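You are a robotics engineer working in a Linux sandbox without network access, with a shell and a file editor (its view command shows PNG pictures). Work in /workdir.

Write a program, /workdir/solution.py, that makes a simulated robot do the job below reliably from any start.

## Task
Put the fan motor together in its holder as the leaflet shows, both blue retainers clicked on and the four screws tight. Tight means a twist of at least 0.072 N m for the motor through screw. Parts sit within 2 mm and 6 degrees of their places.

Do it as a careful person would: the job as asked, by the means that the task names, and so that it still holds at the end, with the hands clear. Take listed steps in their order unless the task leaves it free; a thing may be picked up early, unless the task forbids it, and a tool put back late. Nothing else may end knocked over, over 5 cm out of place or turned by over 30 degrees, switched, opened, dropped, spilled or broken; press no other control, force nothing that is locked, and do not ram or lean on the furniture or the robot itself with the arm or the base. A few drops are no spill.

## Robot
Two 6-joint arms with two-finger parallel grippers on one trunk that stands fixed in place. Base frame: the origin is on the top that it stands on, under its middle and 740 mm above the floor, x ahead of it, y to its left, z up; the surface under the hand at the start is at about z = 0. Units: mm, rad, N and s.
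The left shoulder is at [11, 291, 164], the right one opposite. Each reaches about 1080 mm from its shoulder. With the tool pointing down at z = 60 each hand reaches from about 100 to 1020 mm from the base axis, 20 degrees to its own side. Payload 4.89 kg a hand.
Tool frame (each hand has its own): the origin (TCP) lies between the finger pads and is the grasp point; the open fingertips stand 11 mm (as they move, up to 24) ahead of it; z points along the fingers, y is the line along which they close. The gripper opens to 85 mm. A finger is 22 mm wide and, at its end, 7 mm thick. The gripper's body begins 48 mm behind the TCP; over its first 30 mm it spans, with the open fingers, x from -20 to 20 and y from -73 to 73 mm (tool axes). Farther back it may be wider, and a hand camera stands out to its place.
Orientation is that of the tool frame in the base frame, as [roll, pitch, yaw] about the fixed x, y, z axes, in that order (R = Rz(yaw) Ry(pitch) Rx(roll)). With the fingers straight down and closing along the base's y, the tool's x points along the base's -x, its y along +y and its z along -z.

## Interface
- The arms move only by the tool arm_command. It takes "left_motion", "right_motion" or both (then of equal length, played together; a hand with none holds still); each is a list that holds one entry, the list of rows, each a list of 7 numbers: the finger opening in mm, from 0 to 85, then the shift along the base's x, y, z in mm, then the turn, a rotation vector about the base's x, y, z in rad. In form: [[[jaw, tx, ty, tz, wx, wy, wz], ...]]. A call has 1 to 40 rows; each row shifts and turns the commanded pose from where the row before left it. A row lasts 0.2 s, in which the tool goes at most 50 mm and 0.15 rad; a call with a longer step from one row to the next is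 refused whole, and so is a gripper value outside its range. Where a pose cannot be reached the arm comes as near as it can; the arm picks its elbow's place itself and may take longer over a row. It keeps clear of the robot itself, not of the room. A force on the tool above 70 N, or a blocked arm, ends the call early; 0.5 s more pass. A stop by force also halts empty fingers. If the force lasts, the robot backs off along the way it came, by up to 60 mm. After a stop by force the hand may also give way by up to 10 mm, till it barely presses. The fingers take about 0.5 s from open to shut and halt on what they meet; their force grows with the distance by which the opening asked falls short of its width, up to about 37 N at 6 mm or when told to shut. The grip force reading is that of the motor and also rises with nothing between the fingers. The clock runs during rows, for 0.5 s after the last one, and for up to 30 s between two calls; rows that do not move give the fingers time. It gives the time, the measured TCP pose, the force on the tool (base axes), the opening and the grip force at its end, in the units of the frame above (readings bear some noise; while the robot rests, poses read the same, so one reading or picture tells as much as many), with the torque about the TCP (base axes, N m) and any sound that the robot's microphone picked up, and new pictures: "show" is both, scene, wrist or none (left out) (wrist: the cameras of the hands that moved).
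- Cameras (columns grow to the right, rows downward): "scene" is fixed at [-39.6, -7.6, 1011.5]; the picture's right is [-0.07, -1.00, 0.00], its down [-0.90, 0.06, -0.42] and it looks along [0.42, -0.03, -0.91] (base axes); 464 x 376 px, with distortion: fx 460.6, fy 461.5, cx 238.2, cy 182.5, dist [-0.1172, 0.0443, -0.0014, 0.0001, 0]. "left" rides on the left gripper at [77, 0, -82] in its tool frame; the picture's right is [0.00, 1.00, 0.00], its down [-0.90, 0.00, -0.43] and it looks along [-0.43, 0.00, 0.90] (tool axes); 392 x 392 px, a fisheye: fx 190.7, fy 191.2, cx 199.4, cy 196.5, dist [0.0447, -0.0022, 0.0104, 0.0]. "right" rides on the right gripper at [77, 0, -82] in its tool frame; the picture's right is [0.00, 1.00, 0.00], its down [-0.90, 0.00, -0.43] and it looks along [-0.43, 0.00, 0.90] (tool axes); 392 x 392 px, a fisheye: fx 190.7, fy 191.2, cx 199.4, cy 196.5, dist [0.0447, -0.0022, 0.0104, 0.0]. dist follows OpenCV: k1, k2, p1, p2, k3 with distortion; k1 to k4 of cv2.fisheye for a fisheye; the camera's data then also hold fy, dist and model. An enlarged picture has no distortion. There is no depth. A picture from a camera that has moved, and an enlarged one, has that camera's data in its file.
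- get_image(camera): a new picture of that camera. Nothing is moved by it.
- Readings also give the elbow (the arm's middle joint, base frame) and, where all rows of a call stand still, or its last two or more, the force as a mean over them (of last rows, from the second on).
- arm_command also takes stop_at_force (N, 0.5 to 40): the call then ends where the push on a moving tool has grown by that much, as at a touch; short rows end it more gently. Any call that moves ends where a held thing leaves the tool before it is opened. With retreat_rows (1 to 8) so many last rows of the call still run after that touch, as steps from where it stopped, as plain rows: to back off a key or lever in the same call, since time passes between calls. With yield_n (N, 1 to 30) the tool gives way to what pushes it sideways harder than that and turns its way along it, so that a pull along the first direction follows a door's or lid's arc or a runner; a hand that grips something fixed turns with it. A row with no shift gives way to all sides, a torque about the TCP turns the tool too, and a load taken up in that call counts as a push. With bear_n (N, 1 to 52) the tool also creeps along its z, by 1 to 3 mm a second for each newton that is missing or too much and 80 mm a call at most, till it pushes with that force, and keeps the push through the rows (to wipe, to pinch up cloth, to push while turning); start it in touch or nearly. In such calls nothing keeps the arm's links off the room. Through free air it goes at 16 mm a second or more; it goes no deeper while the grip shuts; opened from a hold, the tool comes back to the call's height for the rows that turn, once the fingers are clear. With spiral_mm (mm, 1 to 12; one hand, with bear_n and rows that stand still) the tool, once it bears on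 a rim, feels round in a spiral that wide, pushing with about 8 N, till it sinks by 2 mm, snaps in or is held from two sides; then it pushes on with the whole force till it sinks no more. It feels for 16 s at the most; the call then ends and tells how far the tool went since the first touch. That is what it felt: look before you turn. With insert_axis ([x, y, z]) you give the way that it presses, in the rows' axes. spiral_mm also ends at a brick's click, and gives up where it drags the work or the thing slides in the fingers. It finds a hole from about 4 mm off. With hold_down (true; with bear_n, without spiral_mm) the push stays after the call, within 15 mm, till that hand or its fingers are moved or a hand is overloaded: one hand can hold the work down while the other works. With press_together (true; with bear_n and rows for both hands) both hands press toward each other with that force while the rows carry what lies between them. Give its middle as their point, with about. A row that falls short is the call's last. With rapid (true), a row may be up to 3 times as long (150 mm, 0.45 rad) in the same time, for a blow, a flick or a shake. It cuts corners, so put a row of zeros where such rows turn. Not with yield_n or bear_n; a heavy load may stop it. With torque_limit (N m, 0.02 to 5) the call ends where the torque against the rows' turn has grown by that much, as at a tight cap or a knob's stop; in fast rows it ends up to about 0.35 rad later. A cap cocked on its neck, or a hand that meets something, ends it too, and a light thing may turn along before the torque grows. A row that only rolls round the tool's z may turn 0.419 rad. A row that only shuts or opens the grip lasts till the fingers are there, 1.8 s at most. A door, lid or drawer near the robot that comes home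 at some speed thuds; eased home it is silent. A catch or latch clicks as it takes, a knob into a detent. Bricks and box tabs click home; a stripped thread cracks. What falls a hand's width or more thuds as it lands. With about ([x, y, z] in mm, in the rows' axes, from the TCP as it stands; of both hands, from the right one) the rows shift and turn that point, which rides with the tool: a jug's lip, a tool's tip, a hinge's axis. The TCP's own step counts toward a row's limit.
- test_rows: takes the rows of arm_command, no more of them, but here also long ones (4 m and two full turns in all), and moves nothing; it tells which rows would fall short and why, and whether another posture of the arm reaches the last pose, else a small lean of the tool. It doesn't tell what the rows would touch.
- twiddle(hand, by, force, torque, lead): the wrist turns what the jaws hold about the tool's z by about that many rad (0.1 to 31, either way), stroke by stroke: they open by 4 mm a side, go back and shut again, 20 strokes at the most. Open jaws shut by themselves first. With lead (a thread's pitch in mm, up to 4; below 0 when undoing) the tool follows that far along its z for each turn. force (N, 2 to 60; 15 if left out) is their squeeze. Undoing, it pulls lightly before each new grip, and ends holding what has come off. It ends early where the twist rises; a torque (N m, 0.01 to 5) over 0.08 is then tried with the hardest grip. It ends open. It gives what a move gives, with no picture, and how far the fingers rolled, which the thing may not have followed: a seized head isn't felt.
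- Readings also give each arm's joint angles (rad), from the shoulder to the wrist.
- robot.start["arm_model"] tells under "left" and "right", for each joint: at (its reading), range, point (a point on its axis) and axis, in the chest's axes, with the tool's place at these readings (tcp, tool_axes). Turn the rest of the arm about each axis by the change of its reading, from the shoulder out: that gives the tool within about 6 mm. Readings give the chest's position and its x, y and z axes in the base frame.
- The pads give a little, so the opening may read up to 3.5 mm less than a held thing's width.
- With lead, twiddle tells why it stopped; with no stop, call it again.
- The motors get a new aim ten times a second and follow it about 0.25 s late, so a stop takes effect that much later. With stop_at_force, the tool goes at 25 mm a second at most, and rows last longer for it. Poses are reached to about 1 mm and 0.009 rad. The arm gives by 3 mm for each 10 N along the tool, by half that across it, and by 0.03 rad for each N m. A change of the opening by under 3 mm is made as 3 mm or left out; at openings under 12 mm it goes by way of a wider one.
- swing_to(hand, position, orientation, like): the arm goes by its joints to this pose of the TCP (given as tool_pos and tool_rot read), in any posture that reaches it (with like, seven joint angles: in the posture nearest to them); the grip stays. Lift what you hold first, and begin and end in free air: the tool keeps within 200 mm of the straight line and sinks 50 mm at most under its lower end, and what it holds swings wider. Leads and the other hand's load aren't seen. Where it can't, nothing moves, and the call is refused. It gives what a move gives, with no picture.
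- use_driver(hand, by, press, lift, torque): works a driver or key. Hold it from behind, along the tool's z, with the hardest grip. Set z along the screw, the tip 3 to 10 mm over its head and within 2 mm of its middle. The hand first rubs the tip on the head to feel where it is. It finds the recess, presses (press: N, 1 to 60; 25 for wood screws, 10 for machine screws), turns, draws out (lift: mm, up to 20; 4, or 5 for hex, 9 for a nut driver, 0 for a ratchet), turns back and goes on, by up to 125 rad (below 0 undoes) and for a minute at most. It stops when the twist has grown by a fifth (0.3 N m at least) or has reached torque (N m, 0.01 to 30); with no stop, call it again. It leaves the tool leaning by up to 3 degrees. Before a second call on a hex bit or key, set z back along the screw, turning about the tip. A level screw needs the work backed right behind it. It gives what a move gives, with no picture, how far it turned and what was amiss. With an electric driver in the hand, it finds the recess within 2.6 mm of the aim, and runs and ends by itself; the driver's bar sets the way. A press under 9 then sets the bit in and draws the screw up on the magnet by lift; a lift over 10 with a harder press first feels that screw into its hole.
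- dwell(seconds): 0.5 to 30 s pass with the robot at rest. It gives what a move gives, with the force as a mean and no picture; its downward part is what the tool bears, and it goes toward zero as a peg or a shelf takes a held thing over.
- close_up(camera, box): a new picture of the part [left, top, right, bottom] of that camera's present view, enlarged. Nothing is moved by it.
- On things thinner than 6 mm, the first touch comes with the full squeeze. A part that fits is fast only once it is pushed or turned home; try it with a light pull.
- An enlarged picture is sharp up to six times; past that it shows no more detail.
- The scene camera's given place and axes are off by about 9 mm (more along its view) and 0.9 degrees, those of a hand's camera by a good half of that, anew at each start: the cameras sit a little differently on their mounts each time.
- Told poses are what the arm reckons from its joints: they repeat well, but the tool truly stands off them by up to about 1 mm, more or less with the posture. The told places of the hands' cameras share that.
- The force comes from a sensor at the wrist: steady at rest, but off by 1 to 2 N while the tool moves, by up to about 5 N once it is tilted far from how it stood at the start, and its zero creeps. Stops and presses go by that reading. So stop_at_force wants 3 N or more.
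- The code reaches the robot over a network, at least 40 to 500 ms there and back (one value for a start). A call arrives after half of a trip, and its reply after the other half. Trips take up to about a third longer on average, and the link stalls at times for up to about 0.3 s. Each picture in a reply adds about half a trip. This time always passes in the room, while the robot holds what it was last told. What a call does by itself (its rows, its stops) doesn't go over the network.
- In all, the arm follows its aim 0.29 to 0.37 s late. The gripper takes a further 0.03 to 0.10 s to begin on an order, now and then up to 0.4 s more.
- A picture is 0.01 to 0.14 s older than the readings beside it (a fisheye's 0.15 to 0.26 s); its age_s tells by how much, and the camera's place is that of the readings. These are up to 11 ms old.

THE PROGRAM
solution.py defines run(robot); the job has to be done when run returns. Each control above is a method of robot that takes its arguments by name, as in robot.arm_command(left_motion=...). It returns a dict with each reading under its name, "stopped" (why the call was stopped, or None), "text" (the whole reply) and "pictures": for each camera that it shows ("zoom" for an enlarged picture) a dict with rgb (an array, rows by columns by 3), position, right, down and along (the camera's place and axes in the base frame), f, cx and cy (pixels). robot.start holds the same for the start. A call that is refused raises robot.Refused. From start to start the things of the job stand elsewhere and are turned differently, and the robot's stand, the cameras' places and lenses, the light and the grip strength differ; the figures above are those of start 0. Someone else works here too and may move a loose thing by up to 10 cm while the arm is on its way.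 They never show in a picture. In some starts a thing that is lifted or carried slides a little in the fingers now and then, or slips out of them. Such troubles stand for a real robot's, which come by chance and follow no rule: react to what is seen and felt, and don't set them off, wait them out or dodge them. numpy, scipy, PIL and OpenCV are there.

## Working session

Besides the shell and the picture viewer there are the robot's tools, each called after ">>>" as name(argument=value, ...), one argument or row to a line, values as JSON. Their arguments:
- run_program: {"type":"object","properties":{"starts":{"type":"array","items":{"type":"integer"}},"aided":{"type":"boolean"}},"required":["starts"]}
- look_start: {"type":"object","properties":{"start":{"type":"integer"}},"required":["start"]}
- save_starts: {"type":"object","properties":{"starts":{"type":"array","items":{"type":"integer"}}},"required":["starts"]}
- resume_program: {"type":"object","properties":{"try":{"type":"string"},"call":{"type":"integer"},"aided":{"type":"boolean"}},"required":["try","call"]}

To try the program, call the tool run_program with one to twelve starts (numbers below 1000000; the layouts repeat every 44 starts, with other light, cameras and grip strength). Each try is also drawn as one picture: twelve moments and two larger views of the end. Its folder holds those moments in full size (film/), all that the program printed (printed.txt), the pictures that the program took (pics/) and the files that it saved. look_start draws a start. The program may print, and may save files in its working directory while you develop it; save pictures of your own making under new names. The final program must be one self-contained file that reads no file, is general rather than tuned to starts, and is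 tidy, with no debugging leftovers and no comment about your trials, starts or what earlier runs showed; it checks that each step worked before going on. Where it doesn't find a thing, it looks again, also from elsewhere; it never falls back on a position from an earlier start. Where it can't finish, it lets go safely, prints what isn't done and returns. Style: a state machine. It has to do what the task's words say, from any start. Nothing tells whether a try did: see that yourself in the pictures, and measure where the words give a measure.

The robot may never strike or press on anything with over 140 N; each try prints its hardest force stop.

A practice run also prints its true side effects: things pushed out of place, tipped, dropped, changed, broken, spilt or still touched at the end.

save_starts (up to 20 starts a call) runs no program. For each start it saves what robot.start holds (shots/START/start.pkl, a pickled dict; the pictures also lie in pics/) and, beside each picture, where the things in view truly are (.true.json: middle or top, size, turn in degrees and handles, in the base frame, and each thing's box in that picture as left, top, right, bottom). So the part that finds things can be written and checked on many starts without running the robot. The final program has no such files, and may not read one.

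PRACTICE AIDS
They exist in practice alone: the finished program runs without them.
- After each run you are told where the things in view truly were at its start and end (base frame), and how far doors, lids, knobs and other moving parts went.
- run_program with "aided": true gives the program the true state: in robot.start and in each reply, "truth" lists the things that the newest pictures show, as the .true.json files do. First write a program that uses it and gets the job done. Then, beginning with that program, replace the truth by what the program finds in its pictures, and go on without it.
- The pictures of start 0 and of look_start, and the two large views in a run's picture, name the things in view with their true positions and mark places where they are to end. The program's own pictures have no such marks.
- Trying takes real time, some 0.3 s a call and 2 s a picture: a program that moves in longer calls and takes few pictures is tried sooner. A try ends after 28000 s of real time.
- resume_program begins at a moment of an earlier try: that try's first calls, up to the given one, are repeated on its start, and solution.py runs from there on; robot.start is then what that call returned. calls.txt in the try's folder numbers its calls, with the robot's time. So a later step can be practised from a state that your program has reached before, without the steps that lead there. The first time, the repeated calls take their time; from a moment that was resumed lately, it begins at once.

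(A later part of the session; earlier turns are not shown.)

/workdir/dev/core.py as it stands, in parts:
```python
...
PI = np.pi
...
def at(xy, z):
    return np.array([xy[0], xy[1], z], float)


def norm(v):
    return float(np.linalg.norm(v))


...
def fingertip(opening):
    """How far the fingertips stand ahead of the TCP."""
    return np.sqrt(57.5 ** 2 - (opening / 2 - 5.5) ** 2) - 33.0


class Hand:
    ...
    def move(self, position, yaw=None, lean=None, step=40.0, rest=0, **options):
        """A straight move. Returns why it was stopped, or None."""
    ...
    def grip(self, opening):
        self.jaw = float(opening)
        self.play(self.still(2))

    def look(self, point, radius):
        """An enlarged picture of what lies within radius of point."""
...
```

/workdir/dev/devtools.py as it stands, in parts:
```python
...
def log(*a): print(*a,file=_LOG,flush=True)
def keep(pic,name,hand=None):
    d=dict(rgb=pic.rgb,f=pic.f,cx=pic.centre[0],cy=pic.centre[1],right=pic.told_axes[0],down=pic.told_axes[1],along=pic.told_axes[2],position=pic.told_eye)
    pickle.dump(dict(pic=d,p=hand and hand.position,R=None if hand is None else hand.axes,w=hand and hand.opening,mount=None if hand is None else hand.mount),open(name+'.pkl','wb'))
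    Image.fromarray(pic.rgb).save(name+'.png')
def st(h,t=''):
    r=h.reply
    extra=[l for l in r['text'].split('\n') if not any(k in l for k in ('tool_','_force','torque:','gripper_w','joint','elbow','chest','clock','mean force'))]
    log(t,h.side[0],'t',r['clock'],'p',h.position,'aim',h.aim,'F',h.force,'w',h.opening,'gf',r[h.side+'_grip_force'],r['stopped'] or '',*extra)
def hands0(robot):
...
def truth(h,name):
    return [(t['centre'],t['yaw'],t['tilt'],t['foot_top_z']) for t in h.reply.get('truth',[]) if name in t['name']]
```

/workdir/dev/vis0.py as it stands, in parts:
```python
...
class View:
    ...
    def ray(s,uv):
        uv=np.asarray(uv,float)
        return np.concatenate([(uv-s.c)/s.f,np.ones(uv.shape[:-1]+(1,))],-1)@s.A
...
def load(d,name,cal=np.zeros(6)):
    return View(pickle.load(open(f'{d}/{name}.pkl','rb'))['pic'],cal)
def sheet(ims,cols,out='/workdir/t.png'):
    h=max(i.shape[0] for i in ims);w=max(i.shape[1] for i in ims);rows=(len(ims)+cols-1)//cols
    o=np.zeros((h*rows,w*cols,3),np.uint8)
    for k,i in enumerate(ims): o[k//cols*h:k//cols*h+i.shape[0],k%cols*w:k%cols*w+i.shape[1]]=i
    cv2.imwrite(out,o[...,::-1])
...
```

View /workdir/t.png

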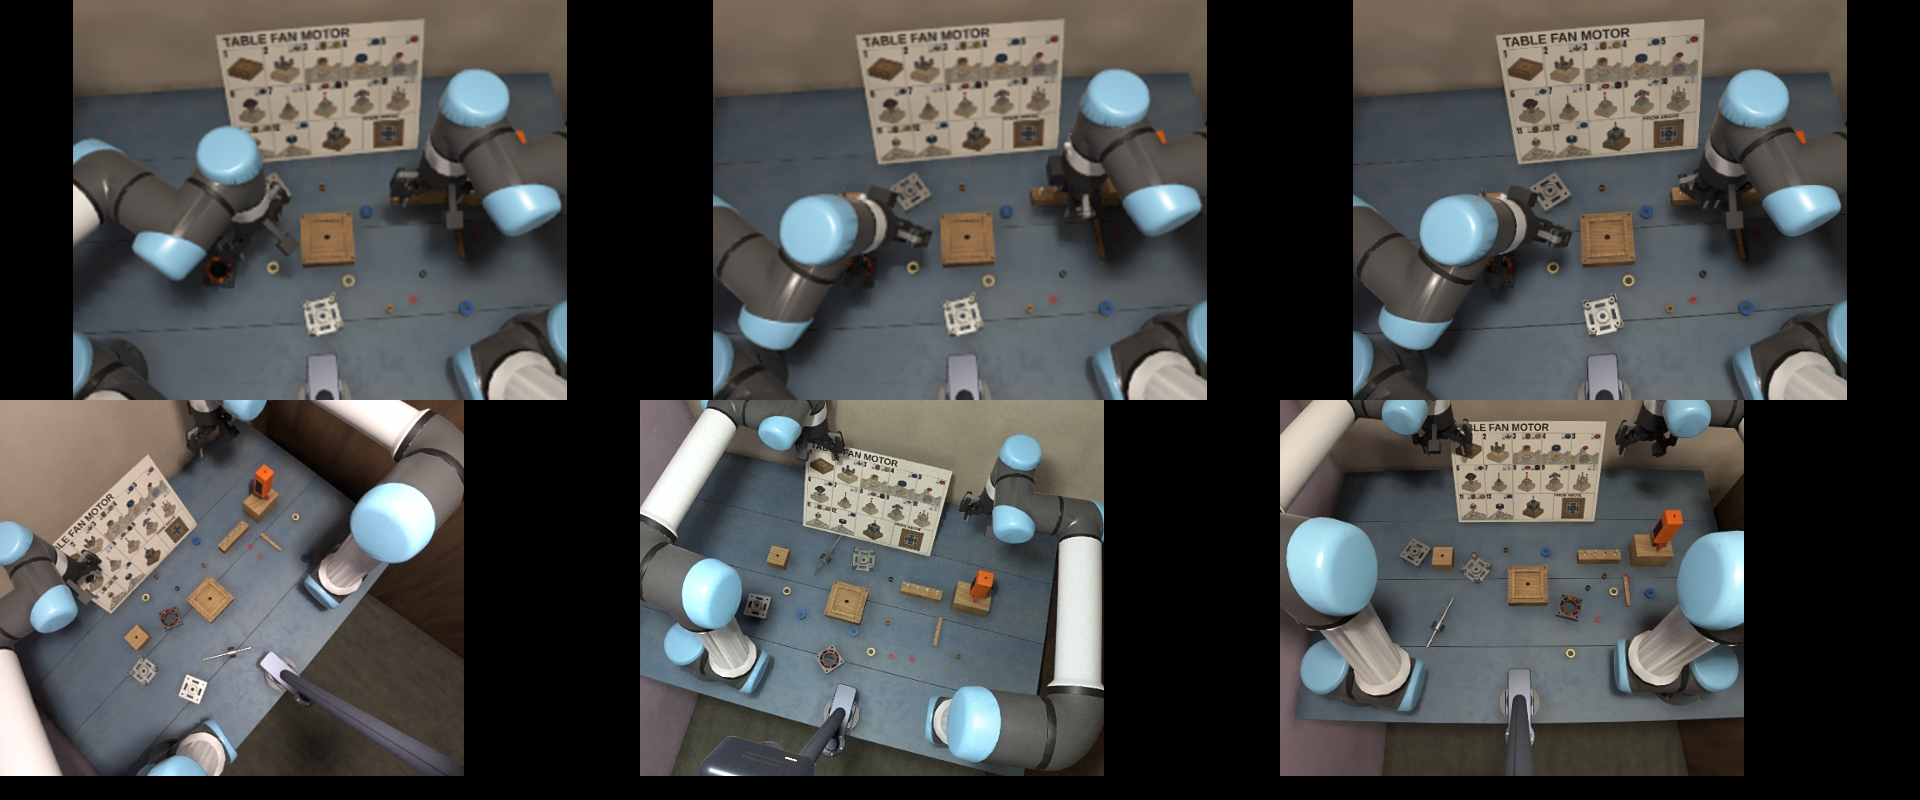

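View /workdir/t2.png

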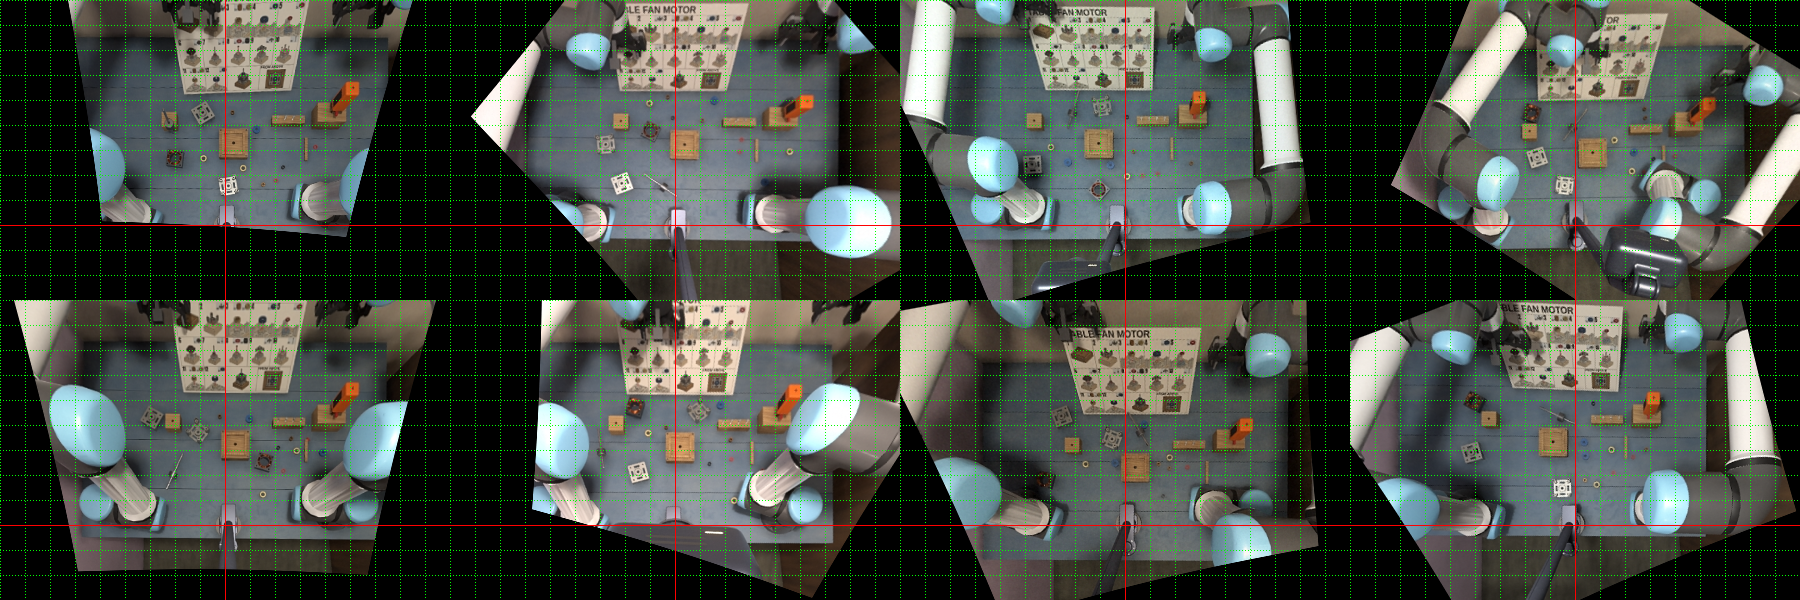

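```bash
cd /workdir/dev; cat > rawproj.py <<'EOF'
import pickle,numpy as np,cv2
def proj(p,P):
    v=(P-p['position'])@np.array([p['right'],p['down'],p['along']]).T
    K=np.array([[p['f'],0,p['cx']],[0,p['fy'],p['cy']],[0,0,1]])
    if p['model']=='fisheye':
        r=np.hypot(v[...,0],v[...,1])+1e-9;a=np.arctan2(r,v[...,2]);a=a*(1+sum(k*a**(2*i+2) for i,k in enumerate(p['dist'])))
        return (np.array([p['cx'],p['cy']])+p['f']*v[...,:2]*(a/r)[...,None]).astype(np.float32)
    return cv2.projectPoints(v.reshape(-1,3),np.zeros(3),np.zeros(3),K,np.array(p['dist']))[0].reshape(*P.shape[:-1],2).astype(np.float32)
EOF
python3 - <<'EOF'
from rawproj import *
from vis0 import sheet
ims=[]
for s in range(20):
    d=pickle.load(open(f'../shots/{s}/start.pkl','rb'))
    X,Y=np.meshgrid(np.arange(800,200,-4),np.arange(900,-900,-4),indexing='ij')
    P=np.stack([X,Y,0*X],-1).astype(float)
    a=[cv2.remap(d['pictures'][c]['rgb'],*proj(d['pictures'][c],P).transpose(2,0,1),1) for c in ('left','right')]
    im=np.where((Y>0)[...,None],a[0],a[1]);im=(255*(im/255)**0.7).astype(np.uint8)
    im[::3,::25]=(0,255,0);im[::2,75]=(255,0,0);im[::2,375]=(255,0,0)
    ims.append(im)
    L=d['pictures']['left']
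    from scipy.spatial.transform import Rotation as R
    T=R.from_euler('xyz',d['left_tool_rot']).as_matrix()
    print(s,d['left_joint angles'],d['right_joint angles'],d['left_elbow'][1],d['right_elbow'][1],(T.T@(L['position']-d['left_tool_pos'])).round(0),L['f'],L['rgb'].shape[:2],d['pictures']['scene']['f'],d['arm_model']['left']['point'][0],d['arm_model']['right']['point'][0])
sheet(ims,4,'/workdir/t2.png')
EOF
```

```text
0 [0.361, 0.206, 0.0, 1.433, 1.639, 1.569, 0.361] [-0.11, -0.068, 0.0, 1.689, 1.621, 1.571, -0.11] 383.1 -409.9 [ 76.  -1. -81.] 190.7 (392, 392) 460.6 [60.0, 420.0, 0.0] [60.0, -420.0, 0.0]
1 [0.459, 0.326, 0.0, 1.384, 1.709, 1.569, 0.459] [0.056, -0.661, 0.0, 2.037, 1.372, 1.571, 0.054] 353.1 -427.9 [ 78.   0. -81.] 190.7 (392, 392) 374.8 [60.0, 420.0, 0.0] [60.0, -420.0, 0.0]
2 [0.211, 0.059, 0.0, 1.693, 1.752, 1.571, 0.211] [-0.07, 0.014, 0.0, 1.689, 1.702, 1.567, -0.068] 407.8 -413.0 [ 76.   0. -81.] 190.7 (392, 392) 318.3 [60.0, 420.0, 0.0] [60.0, -420.0, 0.0]
3 [0.742, 0.171, 0.0, 1.484, 1.655, 1.571, 0.744] [-0.716, -0.503, 0.0, 2.128, 1.625, 1.571, -0.716] 365.9 -281.0 [ 76.  -1. -81.] 190.7 (392, 392) 295.9 [60.0, 420.0, 0.0] [60.0, -420.0, 0.0]
4 [0.133, 0.246, 0.0, 1.433, 1.679, 1.571, 0.134] [-0.133, 0.054, 0.0, 1.709, 1.761, 1.571, -0.131] 399.0 -416.0 [ 76.   0. -81.] 190.7 (392, 392) 389.0 [60.0, 420.0, 0.0] [60.0, -420.0, 0.0]
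5 [0.115, 0.176, 0.0, 1.419, 1.593, 1.571, 0.113] [0.103, -0.066, 0.0, 1.609, 1.541, 1.571, 0.105] 405.1 -416.1 [ 76.  -1. -81.] 190.7 (392, 392) 460.6 [60.0, 420.0, 0.0] [60.0, -420.0, 0.0]
6 [0.569, 0.209, 0.0, 1.471, 1.681, 1.571, 0.569] [-0.503, -0.543, 0.0, 1.96, 1.415, 1.571, -0.503] 366.9 -308.2 [ 78.   1. -81.] 190.7 (392, 392) 460.6 [60.0, 420.0, 0.0] [60.0, -420.0, 0.0]
7 [0.398, 0.246, 0.0, 1.346, 1.59, 1.571, 0.398] [-0.112, 0.016, 0.0, 1.593, 1.611, 1.569, -0.113] 373.0 -414.0 [ 76.  -1. -81.] 190.7 (392, 392) 460.6 [60.0, 420.0, 0.0] [60.0, -420.0, 0.0]
8 [0.175, 0.23, 0.0, 1.566, 1.796, 1.571, 0.176] [-0.047, 0.075, 0.0, 1.695, 1.768, 1.571, -0.045] 396.1 -414.1 [ 77.   1. -82.] 190.7 (392, 392) 367.7 [60.0, 420.0, 0.0] [60.0, -420.0, 0.0]
9 [0.435, 0.302, 0.0, 1.443, 1.745, 1.571, 0.435] [-0.326, 0.044, 0.0, 1.662, 1.707, 1.569, -0.326] 361.1 -419.0 [ 77.   1. -81.] 190.7 (392, 392) 399.5 [60.0, 420.0, 0.0] [60.0, -420.0, 0.0]
10 [0.487, 0.349, 0.0, 1.241, 1.59, 1.571, 0.489] [-0.599, -0.391, 0.0, 2.058, 1.667, 1.571, -0.599] 345.9 -323.0 [ 76.   1. -81.] 190.7 (392, 392) 416.8 [60.0, 420.0, 0.0] [60.0, -420.0, 0.0]
11 [0.12, -0.051, 0.0, 1.613, 1.564, 1.571, 0.12] [0.274, 0.129, 0.0, 1.653, 1.782, 1.569, 0.274] 416.0 -398.0 [ 76.   1. -81.] 190.7 (392, 392) 403.2 [60.0, 420.0, 0.0] [60.0, -420.0, 0.0]
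12 [0.527, 0.159, 0.0, 1.515, 1.672, 1.571, 0.525] [-0.414, -0.182, 0.0, 1.944, 1.763, 1.571, -0.415] 379.8 -382.9 [ 78.   1. -81.] 190.7 (392, 392) 410.8 [60.0, 420.0, 0.0] [60.0, -420.0, 0.0]
13 [0.319, 0.162, 0.0, 1.504, 1.667, 1.571, 0.319] [-0.068, -0.22, 0.0, 1.901, 1.682, 1.571, -0.068] 392.0 -407.2 [ 78.   1. -81.] 190.7 (392, 392) 339.8 [60.0, 420.0, 0.0] [60.0, -420.0, 0.0]
14 [-0.031, 0.138, 0.0, 1.419, 1.555, 1.571, -0.033] [0.159, -0.01, 0.0, 1.593, 1.581, 1.569, 0.159] 414.9 -414.0 [ 78.  -0. -81.] 190.7 (392, 392) 358.7 [60.0, 420.0, 0.0] [60.0, -420.0, 0.0]
15 [0.192, 0.023, 0.0, 1.546, 1.571, 1.571, 0.192] [0.195, 0.026, 0.0, 1.543, 1.569, 1.569, 0.195] 410.8 -410.9 [ 76.   1. -81.] 190.7 (392, 392) 363.6 [60.0, 420.0, 0.0] [60.0, -420.0, 0.0]
16 [0.253, 0.105, 0.0, 1.669, 1.773, 1.571, 0.251] [-0.024, 0.035, 0.0, 1.693, 1.726, 1.571, -0.024] 402.0 -412.9 [ 77.  -1. -81.] 190.7 (392, 392) 354.4 [60.0, 420.0, 0.0] [60.0, -420.0, 0.0]
17 [0.312, 0.154, 0.0, 1.489, 1.642, 1.571, 0.314] [-0.052, 0.066, 0.0, 1.676, 1.744, 1.571, -0.051] 393.0 -413.9 [ 78.  -0. -81.] 190.7 (392, 392) 414.8 [60.0, 420.0, 0.0] [60.0, -420.0, 0.0]
18 [0.248, 0.082, 0.0, 1.548, 1.63, 1.571, 0.248] [-0.035, -0.192, 0.0, 1.831, 1.639, 1.571, -0.035] 405.0 -410.1 [ 78.  -0. -82.] 190.7 (392, 392) 364.2 [60.0, 420.0, 0.0] [60.0, -420.0, 0.0]
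19 [0.138, 0.152, 0.0, 1.55, 1.705, 1.573, 0.138] [-0.113, 0.229, 0.0, 1.403, 1.635, 1.573, -0.115] 404.0 -424.0 [ 76.  -1. -82.] 190.7 (392, 392) 399.2 [60.0, 420.0, 0.0] [60.0, -420.0, 0.0]
```

View /workdir/t2.png

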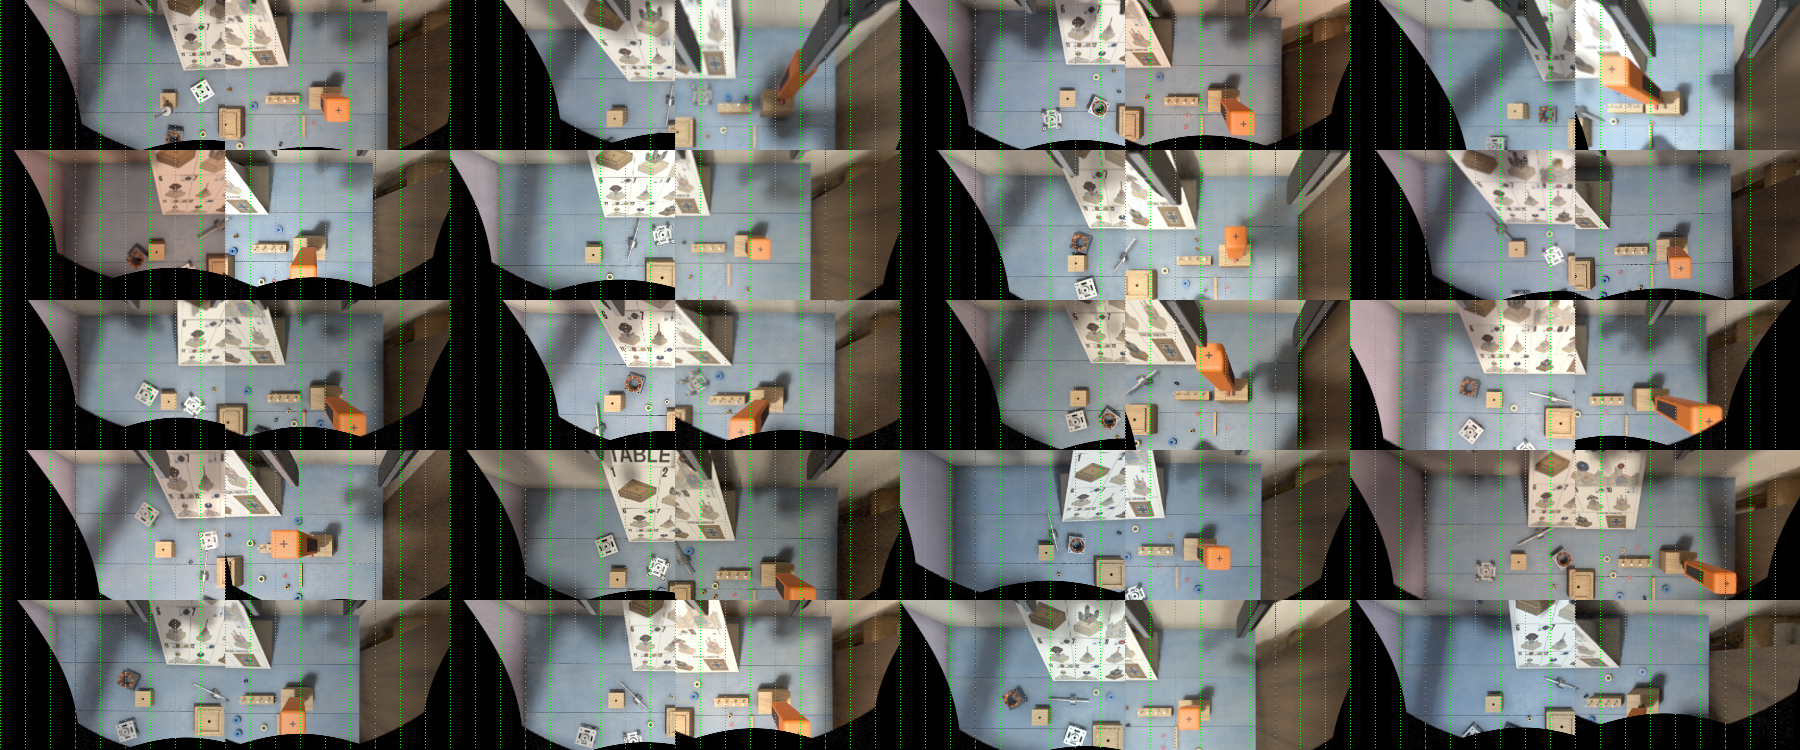

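```bash
cd /workdir/dev; python3 - <<'EOF'
from vis0 import *
import glob
for f in sorted(glob.glob('../runs/005_start0/*_l?.pkl'))[::3]+sorted(glob.glob('../runs/005_start0/*_r?.pkl'))[::4]:
    d=pickle.load(open(f,'rb'));p=d['pic'];print(f[-14:],d['R'].T@(p['position']-d['p']),(np.array([p['right'],p['down'],p['along']])@d['R'])[2].round(4).tolist())
cals=pickle.load(open('cal0.pkl','rb'))
d='../runs/007_start0'
ims=[]
def big(n,k=2):
    v=load(d,n);im=cv2.resize(v.rgb,None,fx=k,fy=k,interpolation=cv2.INTER_CUBIC).copy()
    for g in range(0,392,20):
        im[g*k,::6]=(0,255,0) if g%100 else (255,0,0);im[::6,g*k]=(0,255,0) if g%100 else (255,0,0)
    return im
sheet([big(n) for n in ('rot0','rot1','scr0','scr1')],2)
EOF
```

```text
0/front_l0.pkl [ 75.73  -0.99 -81.75] [-0.4301, -0.0011, 0.9028]
/holder_l0.pkl [ 76.36  -1.01 -81.45] [-0.4318, -0.0003, 0.9019]
/holder_l3.pkl [ 78.23   0.39 -81.44] [-0.4293, 0.0003, 0.9031]
/holder_l6.pkl [ 76.87   1.21 -81.35] [-0.4303, 0.001, 0.9027]
t0/rear_l2.pkl [ 76.19   0.99 -81.4 ] [-0.4313, 0.0016, 0.9022]
/stator_l2.pkl [ 76.34   1.09 -81.3 ] [-0.4304, 0.0007, 0.9026]
t0/bush_r0.pkl [ 76.83  -0.25 -81.79] [-0.4313, -0.0012, 0.9022]
t0/felt_r1.pkl [ 76.89   0.23 -81.75] [-0.4292, -0.002, 0.9033]
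/holder_r2.pkl [ 76.96  -0.1  -81.55] [-0.4288, -0.001, 0.9034]
/holder_r6.pkl [ 76.8    0.34 -81.27] [-0.4315, 0.0013, 0.9021]
/sleeve_r0.pkl [ 77.23   0.08 -82.16] [-0.4312, -0.0008, 0.9023]
/washer_r1.pkl [ 77.01   0.09 -81.7 ] [-0.43, -0.0006, 0.9028]
```

View /workdir/t.png

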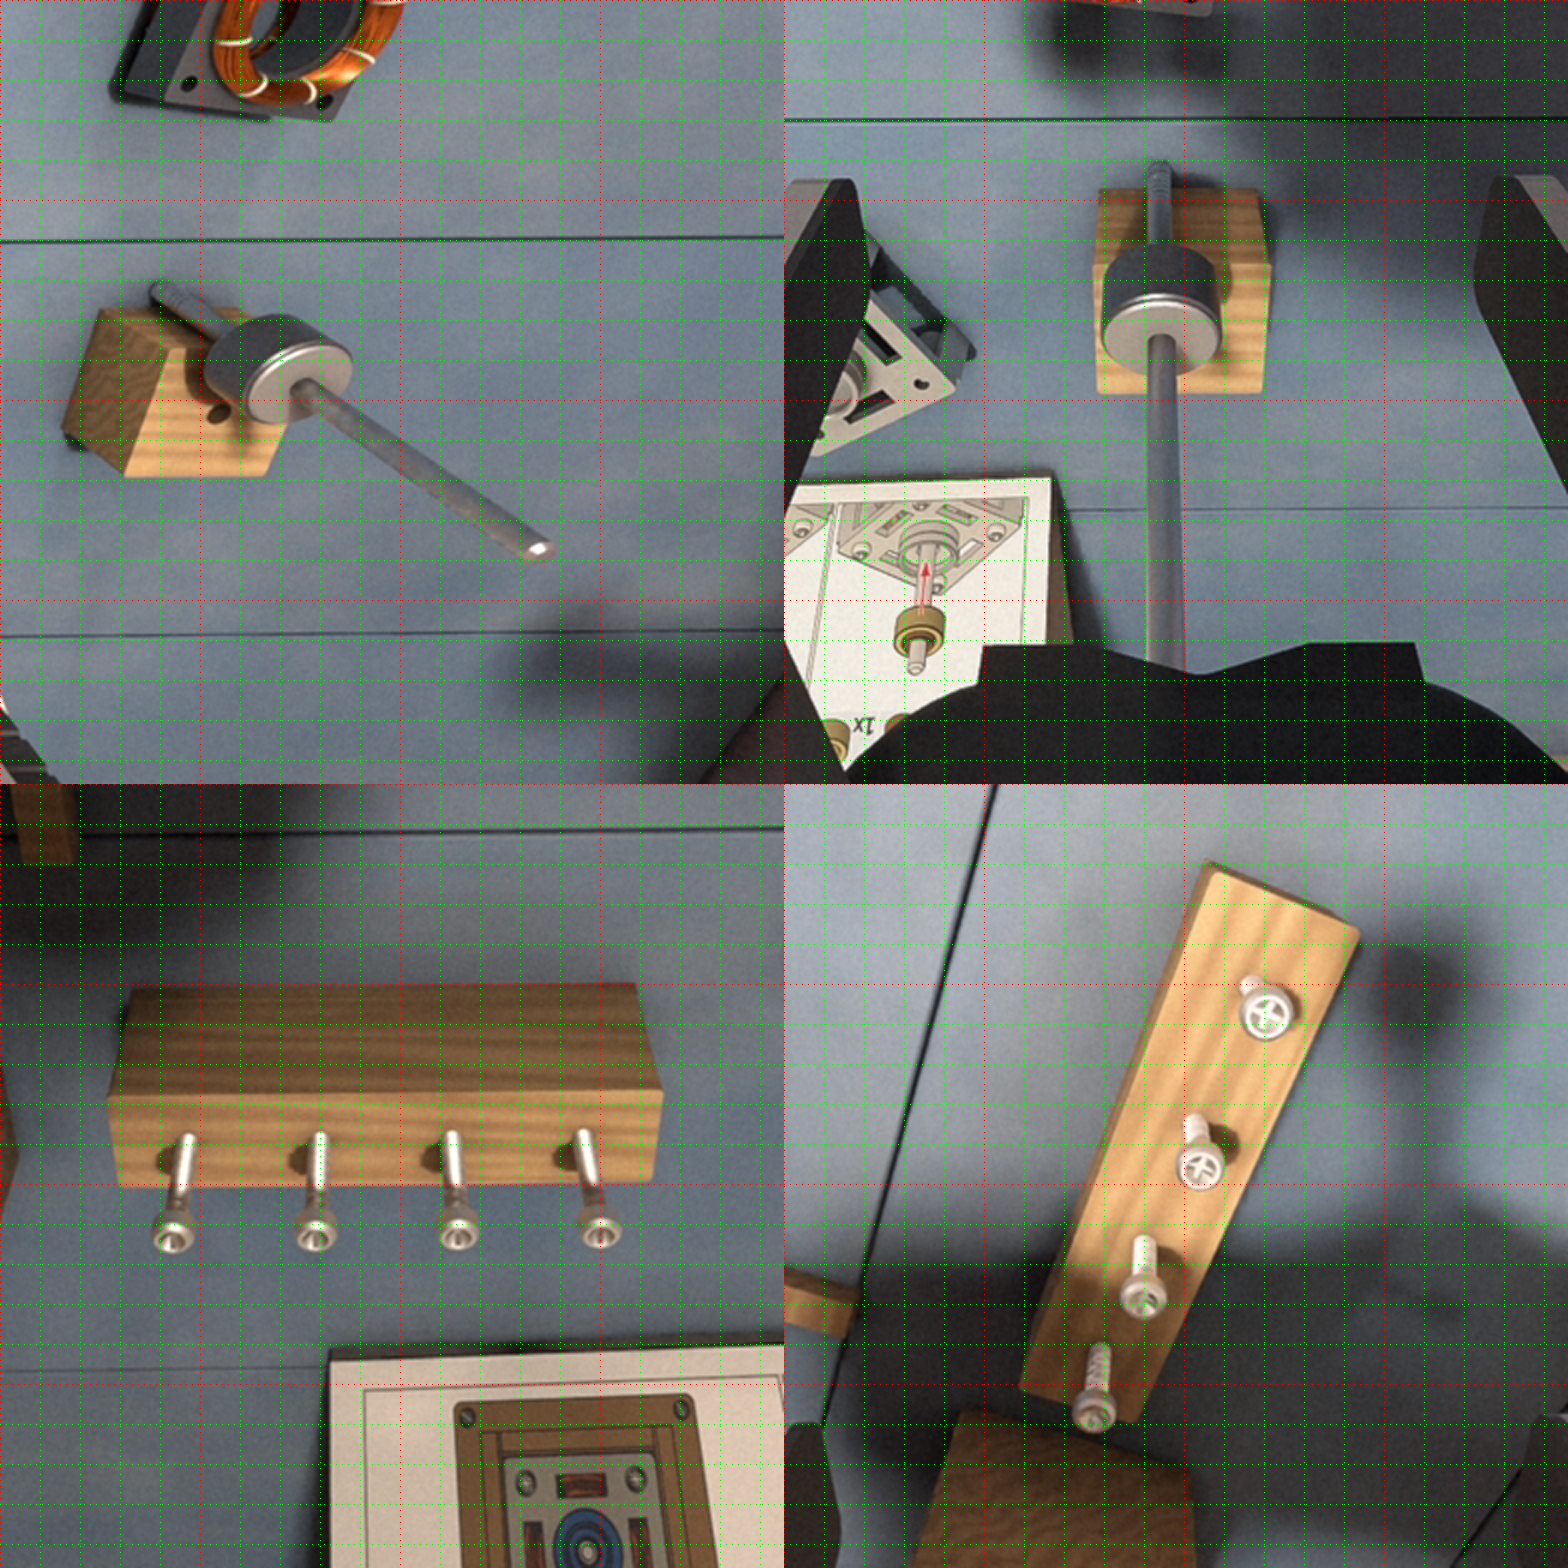

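```bash
cd /workdir/dev; python3 - <<'EOF'
from vis0 import *
import glob
N=np.array([[0,1,0],[-0.9026,0,-0.4305],[-0.4305,0,0.9026]])
for side in 'lr':
    rows=[]
    for f in sorted(glob.glob(f'../runs/005_start0/*_{side}?.pkl')):
        d=pickle.load(open(f,'rb'));p=d['pic'];A=np.array([p['right'],p['down'],p['along']])
        Rc=A.T@N
        rows.append((f[-13:-4],d['p'],p['position'],Rc,d['R'],d['P']))
    M=np.vstack([np.hstack([r[3],np.eye(3)[:,:2]]) for r in rows]);b=np.concatenate([r[2]-r[1] for r in rows])
    x=np.linalg.lstsq(M,b,rcond=None)[0];print(side,x)
    for r in rows[:17]: print(r[0],'cam-told',r[2]-r[3]@x[:3]-r[1],'told-aim',r[1][:2]-r[5][:2],'cam-aim',(r[2]-r[3]@x[:3])[:2]-r[5][:2],'rot mrad',Rot.from_matrix(r[3]@r[4].T).as_rotvec()*1000)
cals=pickle.load(open('cal0.pkl','rb'))
d='../runs/007_start0'
def tri(obs):
    A=[];b=[]
    for v,uv in obs:
        r=v.ray(np.array(uv)/2-.25);r/=np.linalg.norm(r);M=np.eye(3)-np.outer(r,r);A.append(M);b.append(M@v.p)
    return np.linalg.lstsq(np.vstack(A),np.concatenate(b),rcond=None)[0]
r0=load(d,'rot0',cals['r'][:6]);r1=load(d,'rot1',cals['l'][:6]);s0=load(d,'scr0',cals['r'][:6]);s1=load(d,'scr1',cals['r'][:6])
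print('stand far corners',tri([(r0,(125,476)),(r1,(1098-784,393))]),tri([(r0,(268,475)),(r1,(1262-784,393))]),tri([(r0,(168,348)),(r1,(1093-784,265))]))
print('core top',tri([(r0,(301,387)),(r1,(1162-784,340))]))
print('scr block',tri([(s0,(662,1091-784)),(s1,(1212-784,864-784))]),tri([(s0,(653,1181-784)),(s1,(1360-784,930-784))]),tri([(s0,(108,1096-784)),(s1,(1021-784,1388-784))]))
print('heads',tri([(s0,(601,1237-784)),(s1,(1269-784,1013-784))]),tri([(s0,(173,1241-784)),(s1,(1094-784,1416-784))]))
EOF
```

```text
l [ 76.95   0.09 -81.46   0.68  -1.13]
/front_l0 cam-told [ 1.18 -1.18  0.26] told-aim [0.4 0. ] cam-aim [ 1.58 -1.18] rot mrad [-1.37  0.44  0.17]
/front_l1 cam-told [ 0.57 -1.12 -0.02] told-aim [ 0.  -0.2] cam-aim [ 0.57 -1.32] rot mrad [-1.33 -0.37 -1.52]
/front_l2 cam-told [ 0.41 -1.22 -0.14] told-aim [ 0.  -0.2] cam-aim [ 0.41 -1.42] rot mrad [ 0.28 -0.87  0.24]
holder_l0 cam-told [ 0.71 -1.14  0.1 ] told-aim [ 0.1 -0.4] cam-aim [ 0.81 -1.54] rot mrad [-0.21 -1.46 -0.32]
holder_l1 cam-told [ 0.72 -1.14 -0.3 ] told-aim [0.1 0.5] cam-aim [ 0.82 -0.64] rot mrad [-0.28  0.45 -0.23]
holder_l2 cam-told [ 0.62 -1.13 -0.05] told-aim [ 0.2 -0.4] cam-aim [ 0.82 -1.53] rot mrad [-0.85 -0.79 -0.03]
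holder_l3 cam-told [ 0.66 -1.26 -0.13] told-aim [ 0.1 -0.3] cam-aim [ 0.76 -1.56] rot mrad [-1.14 -0.67  0.13]
holder_l4 cam-told [ 0.91 -0.86  0.46] told-aim [-0.1 -0.4] cam-aim [ 0.81 -1.26] rot mrad [0.28 0.21 0.22]
holder_l5 cam-told [ 0.68 -0.98  0.19] told-aim [ 0.4 -0.4] cam-aim [ 1.08 -1.38] rot mrad [-1.3  -1.08  0.38]
holder_l6 cam-told [ 0.8  -0.96 -0.14] told-aim [-0.2 -0.1] cam-aim [ 0.6  -1.06] rot mrad [-0.18 -0.51  1.27]
0/rear_l0 cam-told [ 0.79 -1.21  0.18] told-aim [0.8 0.4] cam-aim [ 1.59 -0.81] rot mrad [-0.93 -1.24 -0.63]
0/rear_l1 cam-told [ 0.55 -1.22 -0.06] told-aim [0.4 1.1] cam-aim [ 0.95 -0.12] rot mrad [-0.33 -0.85 -1.89]
0/rear_l2 cam-told [ 0.51 -1.26  0.01] told-aim [0.1 0.7] cam-aim [ 0.61 -0.56] rot mrad [-1.47 -0.82  0.87]
stator_l0 cam-told [ 0.58 -1.22  0.06] told-aim [0. 0.] cam-aim [ 0.58 -1.22] rot mrad [ 0.23 -0.91  1.29]
stator_l1 cam-told [ 0.61 -1.13 -0.24] told-aim [0.4 0. ] cam-aim [ 1.01 -1.13] rot mrad [-0.83 -0.62 -1.09]
stator_l2 cam-told [ 0.64 -1.08 -0.16] told-aim [ 0.3 -0.3] cam-aim [ 0.94 -1.38] rot mrad [-0.15 -0.38  0.85]
r [ 76.93  -0.01 -81.73   0.02  -0.09]
0/bush_r0 cam-told [ 0.18 -0.34  0.13] told-aim [-0.4 -0.4] cam-aim [-0.22 -0.74] rot mrad [-1.42 -0.96  0.23]
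0/bush_r1 cam-told [ 0.04 -0.06 -0.37] told-aim [-0.3 -0.5] cam-aim [-0.26 -0.56] rot mrad [-0.47 -0.37 -0.16]
0/bush_r2 cam-told [-0.08 -0.14  0.22] told-aim [ 0.1 -0.1] cam-aim [ 0.02 -0.24] rot mrad [-1.2  -1.23  1.89]
0/felt_r0 cam-told [0.13 0.02 0.16] told-aim [0.8 0.5] cam-aim [0.93 0.52] rot mrad [-1.39 -0.67 -0.57]
0/felt_r1 cam-told [-0.04 -0.06 -0.1 ] told-aim [-0.4  0.5] cam-aim [-0.44  0.44] rot mrad [-1.58 -1.68 -0.84]
0/felt_r2 cam-told [0.14 0.14 0.17] told-aim [-0.5  0.3] cam-aim [-0.36  0.44] rot mrad [-1.33 -0.36  1.66]
holder_r0 cam-told [0.15 0.02 0.29] told-aim [0.2 0.6] cam-aim [0.35 0.62] rot mrad [-1.29 -0.68  1.13]
holder_r1 cam-told [-0.08 -0.09 -0.14] told-aim [ 0.3 -0.2] cam-aim [ 0.22 -0.29] rot mrad [-1.28 -0.57 -0.  ]
holder_r2 cam-told [ 0.06 -0.22 -0.32] told-aim [0.  0.1] cam-aim [ 0.06 -0.12] rot mrad [-2.37 -0.97  1.23]
holder_r3 cam-told [ 0.06 -0.14 -0.29] told-aim [0.1 0.1] cam-aim [ 0.16 -0.04] rot mrad [-0.29 -0.44 -0.14]
holder_r4 cam-told [ 0.07 -0.03  0.33] told-aim [-0.1  0.1] cam-aim [-0.03  0.07] rot mrad [ 0.24 -0.91  0.65]
holder_r5 cam-told [-0.11 -0.26  0.15] told-aim [ 1.  -0.8] cam-aim [ 0.89 -1.06] rot mrad [-0.19 -0.12  0.19]
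holder_r6 cam-told [ 0.18 -0.48 -0.38] told-aim [ 1.7 -2. ] cam-aim [ 1.88 -2.48] rot mrad [-1.84 -0.32 -0.1 ]
t0/ret_r0 cam-told [ 0.07 -0.03  0.27] told-aim [-0.4 -0.4] cam-aim [-0.33 -0.43] rot mrad [-1.3  -1.07  0.21]
t0/ret_r1 cam-told [ 0.18 -0.04 -0.1 ] told-aim [ 0.1 -0.4] cam-aim [ 0.28 -0.44] rot mrad [-0.3  -1.52  0.72]
t0/ret_r2 cam-told [-0.02 -0.09 -0.16] told-aim [ 0.2 -0.3] cam-aim [ 0.18 -0.39] rot mrad [-1.6  -0.78  1.25]
sleeve_r0 cam-told [-0.24  0.04  0.48] told-aim [0.2 0. ] cam-aim [-0.04  0.04] rot mrad [-1.07 -0.77  0.5 ]
stand far corners [432.33 190.87  40.98] [431.68 246.41  41.9 ] [377.84 190.55  39.71]
core top [377.19 211.85  72.46]
scr block [ 394.76 -173.     32.52] [ 424.7  -172.98   32.33] [ 396.13 -296.8    31.47]
heads [ 410.47 -189.78   55.82] [ 410.3  -279.67   55.83]
```

```bash
cd /workdir/dev
cat > e4.py <<'EOF'
def pick(h,xy,yaw,width,tip,name,open_=10):
    h.jaw=min(85,width+open_)
    z=tip+fingertip(width)
    h.move(at(h.aim,max(h.aim[2],170)));h.move(at(xy,170),yaw=yaw);h.move(at(xy,z+15));h.move(at(xy,z),step=5,stop_at_force=8);st(h,name+' down')
    h.grip(0);st(h,name+' shut')
    h.move(at(xy,z+30),step=15,rest=1);st(h,name+' up');keep(h.look(h.position-[0,0,fingertip(width)-3],width*0.6+(25 if 'shield' in name else 5)),name+'_held',h)
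    h.move(at(xy,170))
    return z
def put(h,xy,yaw,z,name,width,lead=12,force=8):
    h.move(at(xy,max(170,z+lead)),yaw=yaw);h.move(at(xy,z+lead),rest=1);st(h,name+' over');keep(h.look(h.position-[0,0,fingertip(width)],width*0.6+(25 if 'shield' in name else 10)),name+'_over',h)
    h.move(at(xy,z-4),step=1.5,stop_at_force=force);st(h,name+' in %.1f'%z)
def letgo(h,width,name,top,r):
    h.grip(min(85,width+6));h.move(h.aim+[0,0,35],step=15,rest=1);keep(h.look(at(h.H,top),r),name+'_set',h);log(truth(h,name.split('_')[0]))
def run(robot):
    L,R=hands0(robot)
    L.H=L.H-[0.68,-1.13]
    L.move([420,330,330]);R.move([400,-200,330])
    z=pick(R,[160.3,-6],0.17,30,6,'rear_shield',8);put(R,R.H,0,z+30,'rear_shield',30);letgo(R,30,'rear_shield',45,50)
    z=pick(R,[165.35,-142.15],0,14,6,'bush');put(R,R.H,0,z+40,'bush',14);letgo(R,14,'bush',50,20)
    z=pick(R,[229.85,-63.65],1.57,24,6,'felt');put(R,R.H,0,z+40,'felt',24,lead=16);letgo(R,24,'felt',50,20)
    z=pick(R,[382.8,-115.35],1.57,30,3,'retainer');put(R,R.H,0,z+45,'retainer',30);
    R.move(R.aim-[0,0,12],step=1,stop_at_force=35);st(R,'press')
    letgo(R,30,'retainer',55,20)
    R.grip(0);R.move(at(R.H,56+24.2+3));R.move(at(R.H,56+24.2-14),step=1,stop_at_force=40);st(R,'press2');R.move(R.aim+[0,0,30]);letgo(R,30,'retainer_2',55,20)
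    z=pick(R,[183.35,-193.35],0,16,1,'washer');put(R,R.H,0,z+54.5,'washer',16);letgo(R,16,'washer',58,20)
    R.move([400,-200,330])
    z=pick(L,[261.3,200.1],3.01-PI,62,17,'stator',12);put(L,L.H,0,z+49,'stator',62);letgo(L,62,'stator',80,50)
EOF
cat core.py devtools.py e4.py > ../solution.py
```

```text
(no output)
```

>>> run_program(
  starts=[0],
  aided=true,
)

```text
start 0: the program ran to its end; ended at 193 s after 101 calls; force stops 1, the hardest at 73 N; side effects: none; picture: runs/008_start0/film.png
truly, at the start (base frame, mm): rear end shield middle [160.0, -6.0, 17.0], turned 100.0 degrees; wound stator middle [261.0, 200.0, 21.0], turned 173.0 degrees; front end shield middle [437.0, 94.0, 18.0], turned 31.0 degrees; motor rotor middle [377.0, 213.0, 78.0], turned 143.0 degrees; black spacer sleeve middle [234.0, -220.0, 5.0], turned 45.0 degrees; oil felt ring middle [229.0, -64.0, 5.0], turned -110.0 degrees; bronze bush middle [165.0, -142.0, 6.0], turned -128.0 degrees; red thrust washer middle [183.0, -193.0, 2.0], turned -98.0 degrees; oil felt ring middle [267.0, 92.0, 5.0], turned 158.0 degrees; bronze bush middle [448.0, -21.0, 6.0], turned 33.0 degrees; red thrust washer middle [315.0, -348.0, 2.0], turned -104.0 degrees; blue bearing retainer middle [156.0, -300.0, 5.0], turned 89.0 degrees; blue bearing retainer middle [382.0, -115.0, 5.0], turned -115.0 degrees; motor through screw middle [410.0, -190.0, 30.0], turned -90.0 degrees; motor through screw middle [410.0, -220.0, 30.0], turned -90.0 degrees; motor through screw middle [410.0, -250.0, 30.0], turned -90.0 degrees
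truly, at the end (base frame, mm): rear end shield middle [320.0, -25.0, 47.0], turned 90.0 degrees; wound stator middle [320.0, -26.0, 70.0], turned 180.0 degrees; front end shield middle [437.0, 94.0, 18.0], turned 31.0 degrees; motor rotor middle [377.0, 213.0, 78.0], turned 143.0 degrees; black spacer sleeve middle [234.0, -220.0, 5.0], turned 45.0 degrees; oil felt ring middle [312.0, -66.0, 40.0], turned 174.0 degrees; bronze bush middle [321.0, -31.0, 46.0], turned -126.0 degrees; red thrust washer middle [180.0, -189.0, 2.0], turned -97.0 degrees; oil felt ring middle [267.0, 92.0, 5.0], turned 158.0 degrees; bronze bush middle [448.0, -21.0, 6.0], turned 33.0 degrees; red thrust washer middle [315.0, -348.0, 2.0], turned -104.0 degrees; blue bearing retainer middle [156.0, -300.0, 5.0], turned 89.0 degrees; blue bearing retainer middle [288.0, -129.0, 5.0], turned -119.0 degrees; motor through screw middle [410.0, -190.0, 30.0], turned -90.0 degrees; motor through screw middle [410.0, -220.0, 30.0], turned -90.0 degrees; motor through screw middle [410.0, -250.0, 30.0], turned -90.0 degrees
```

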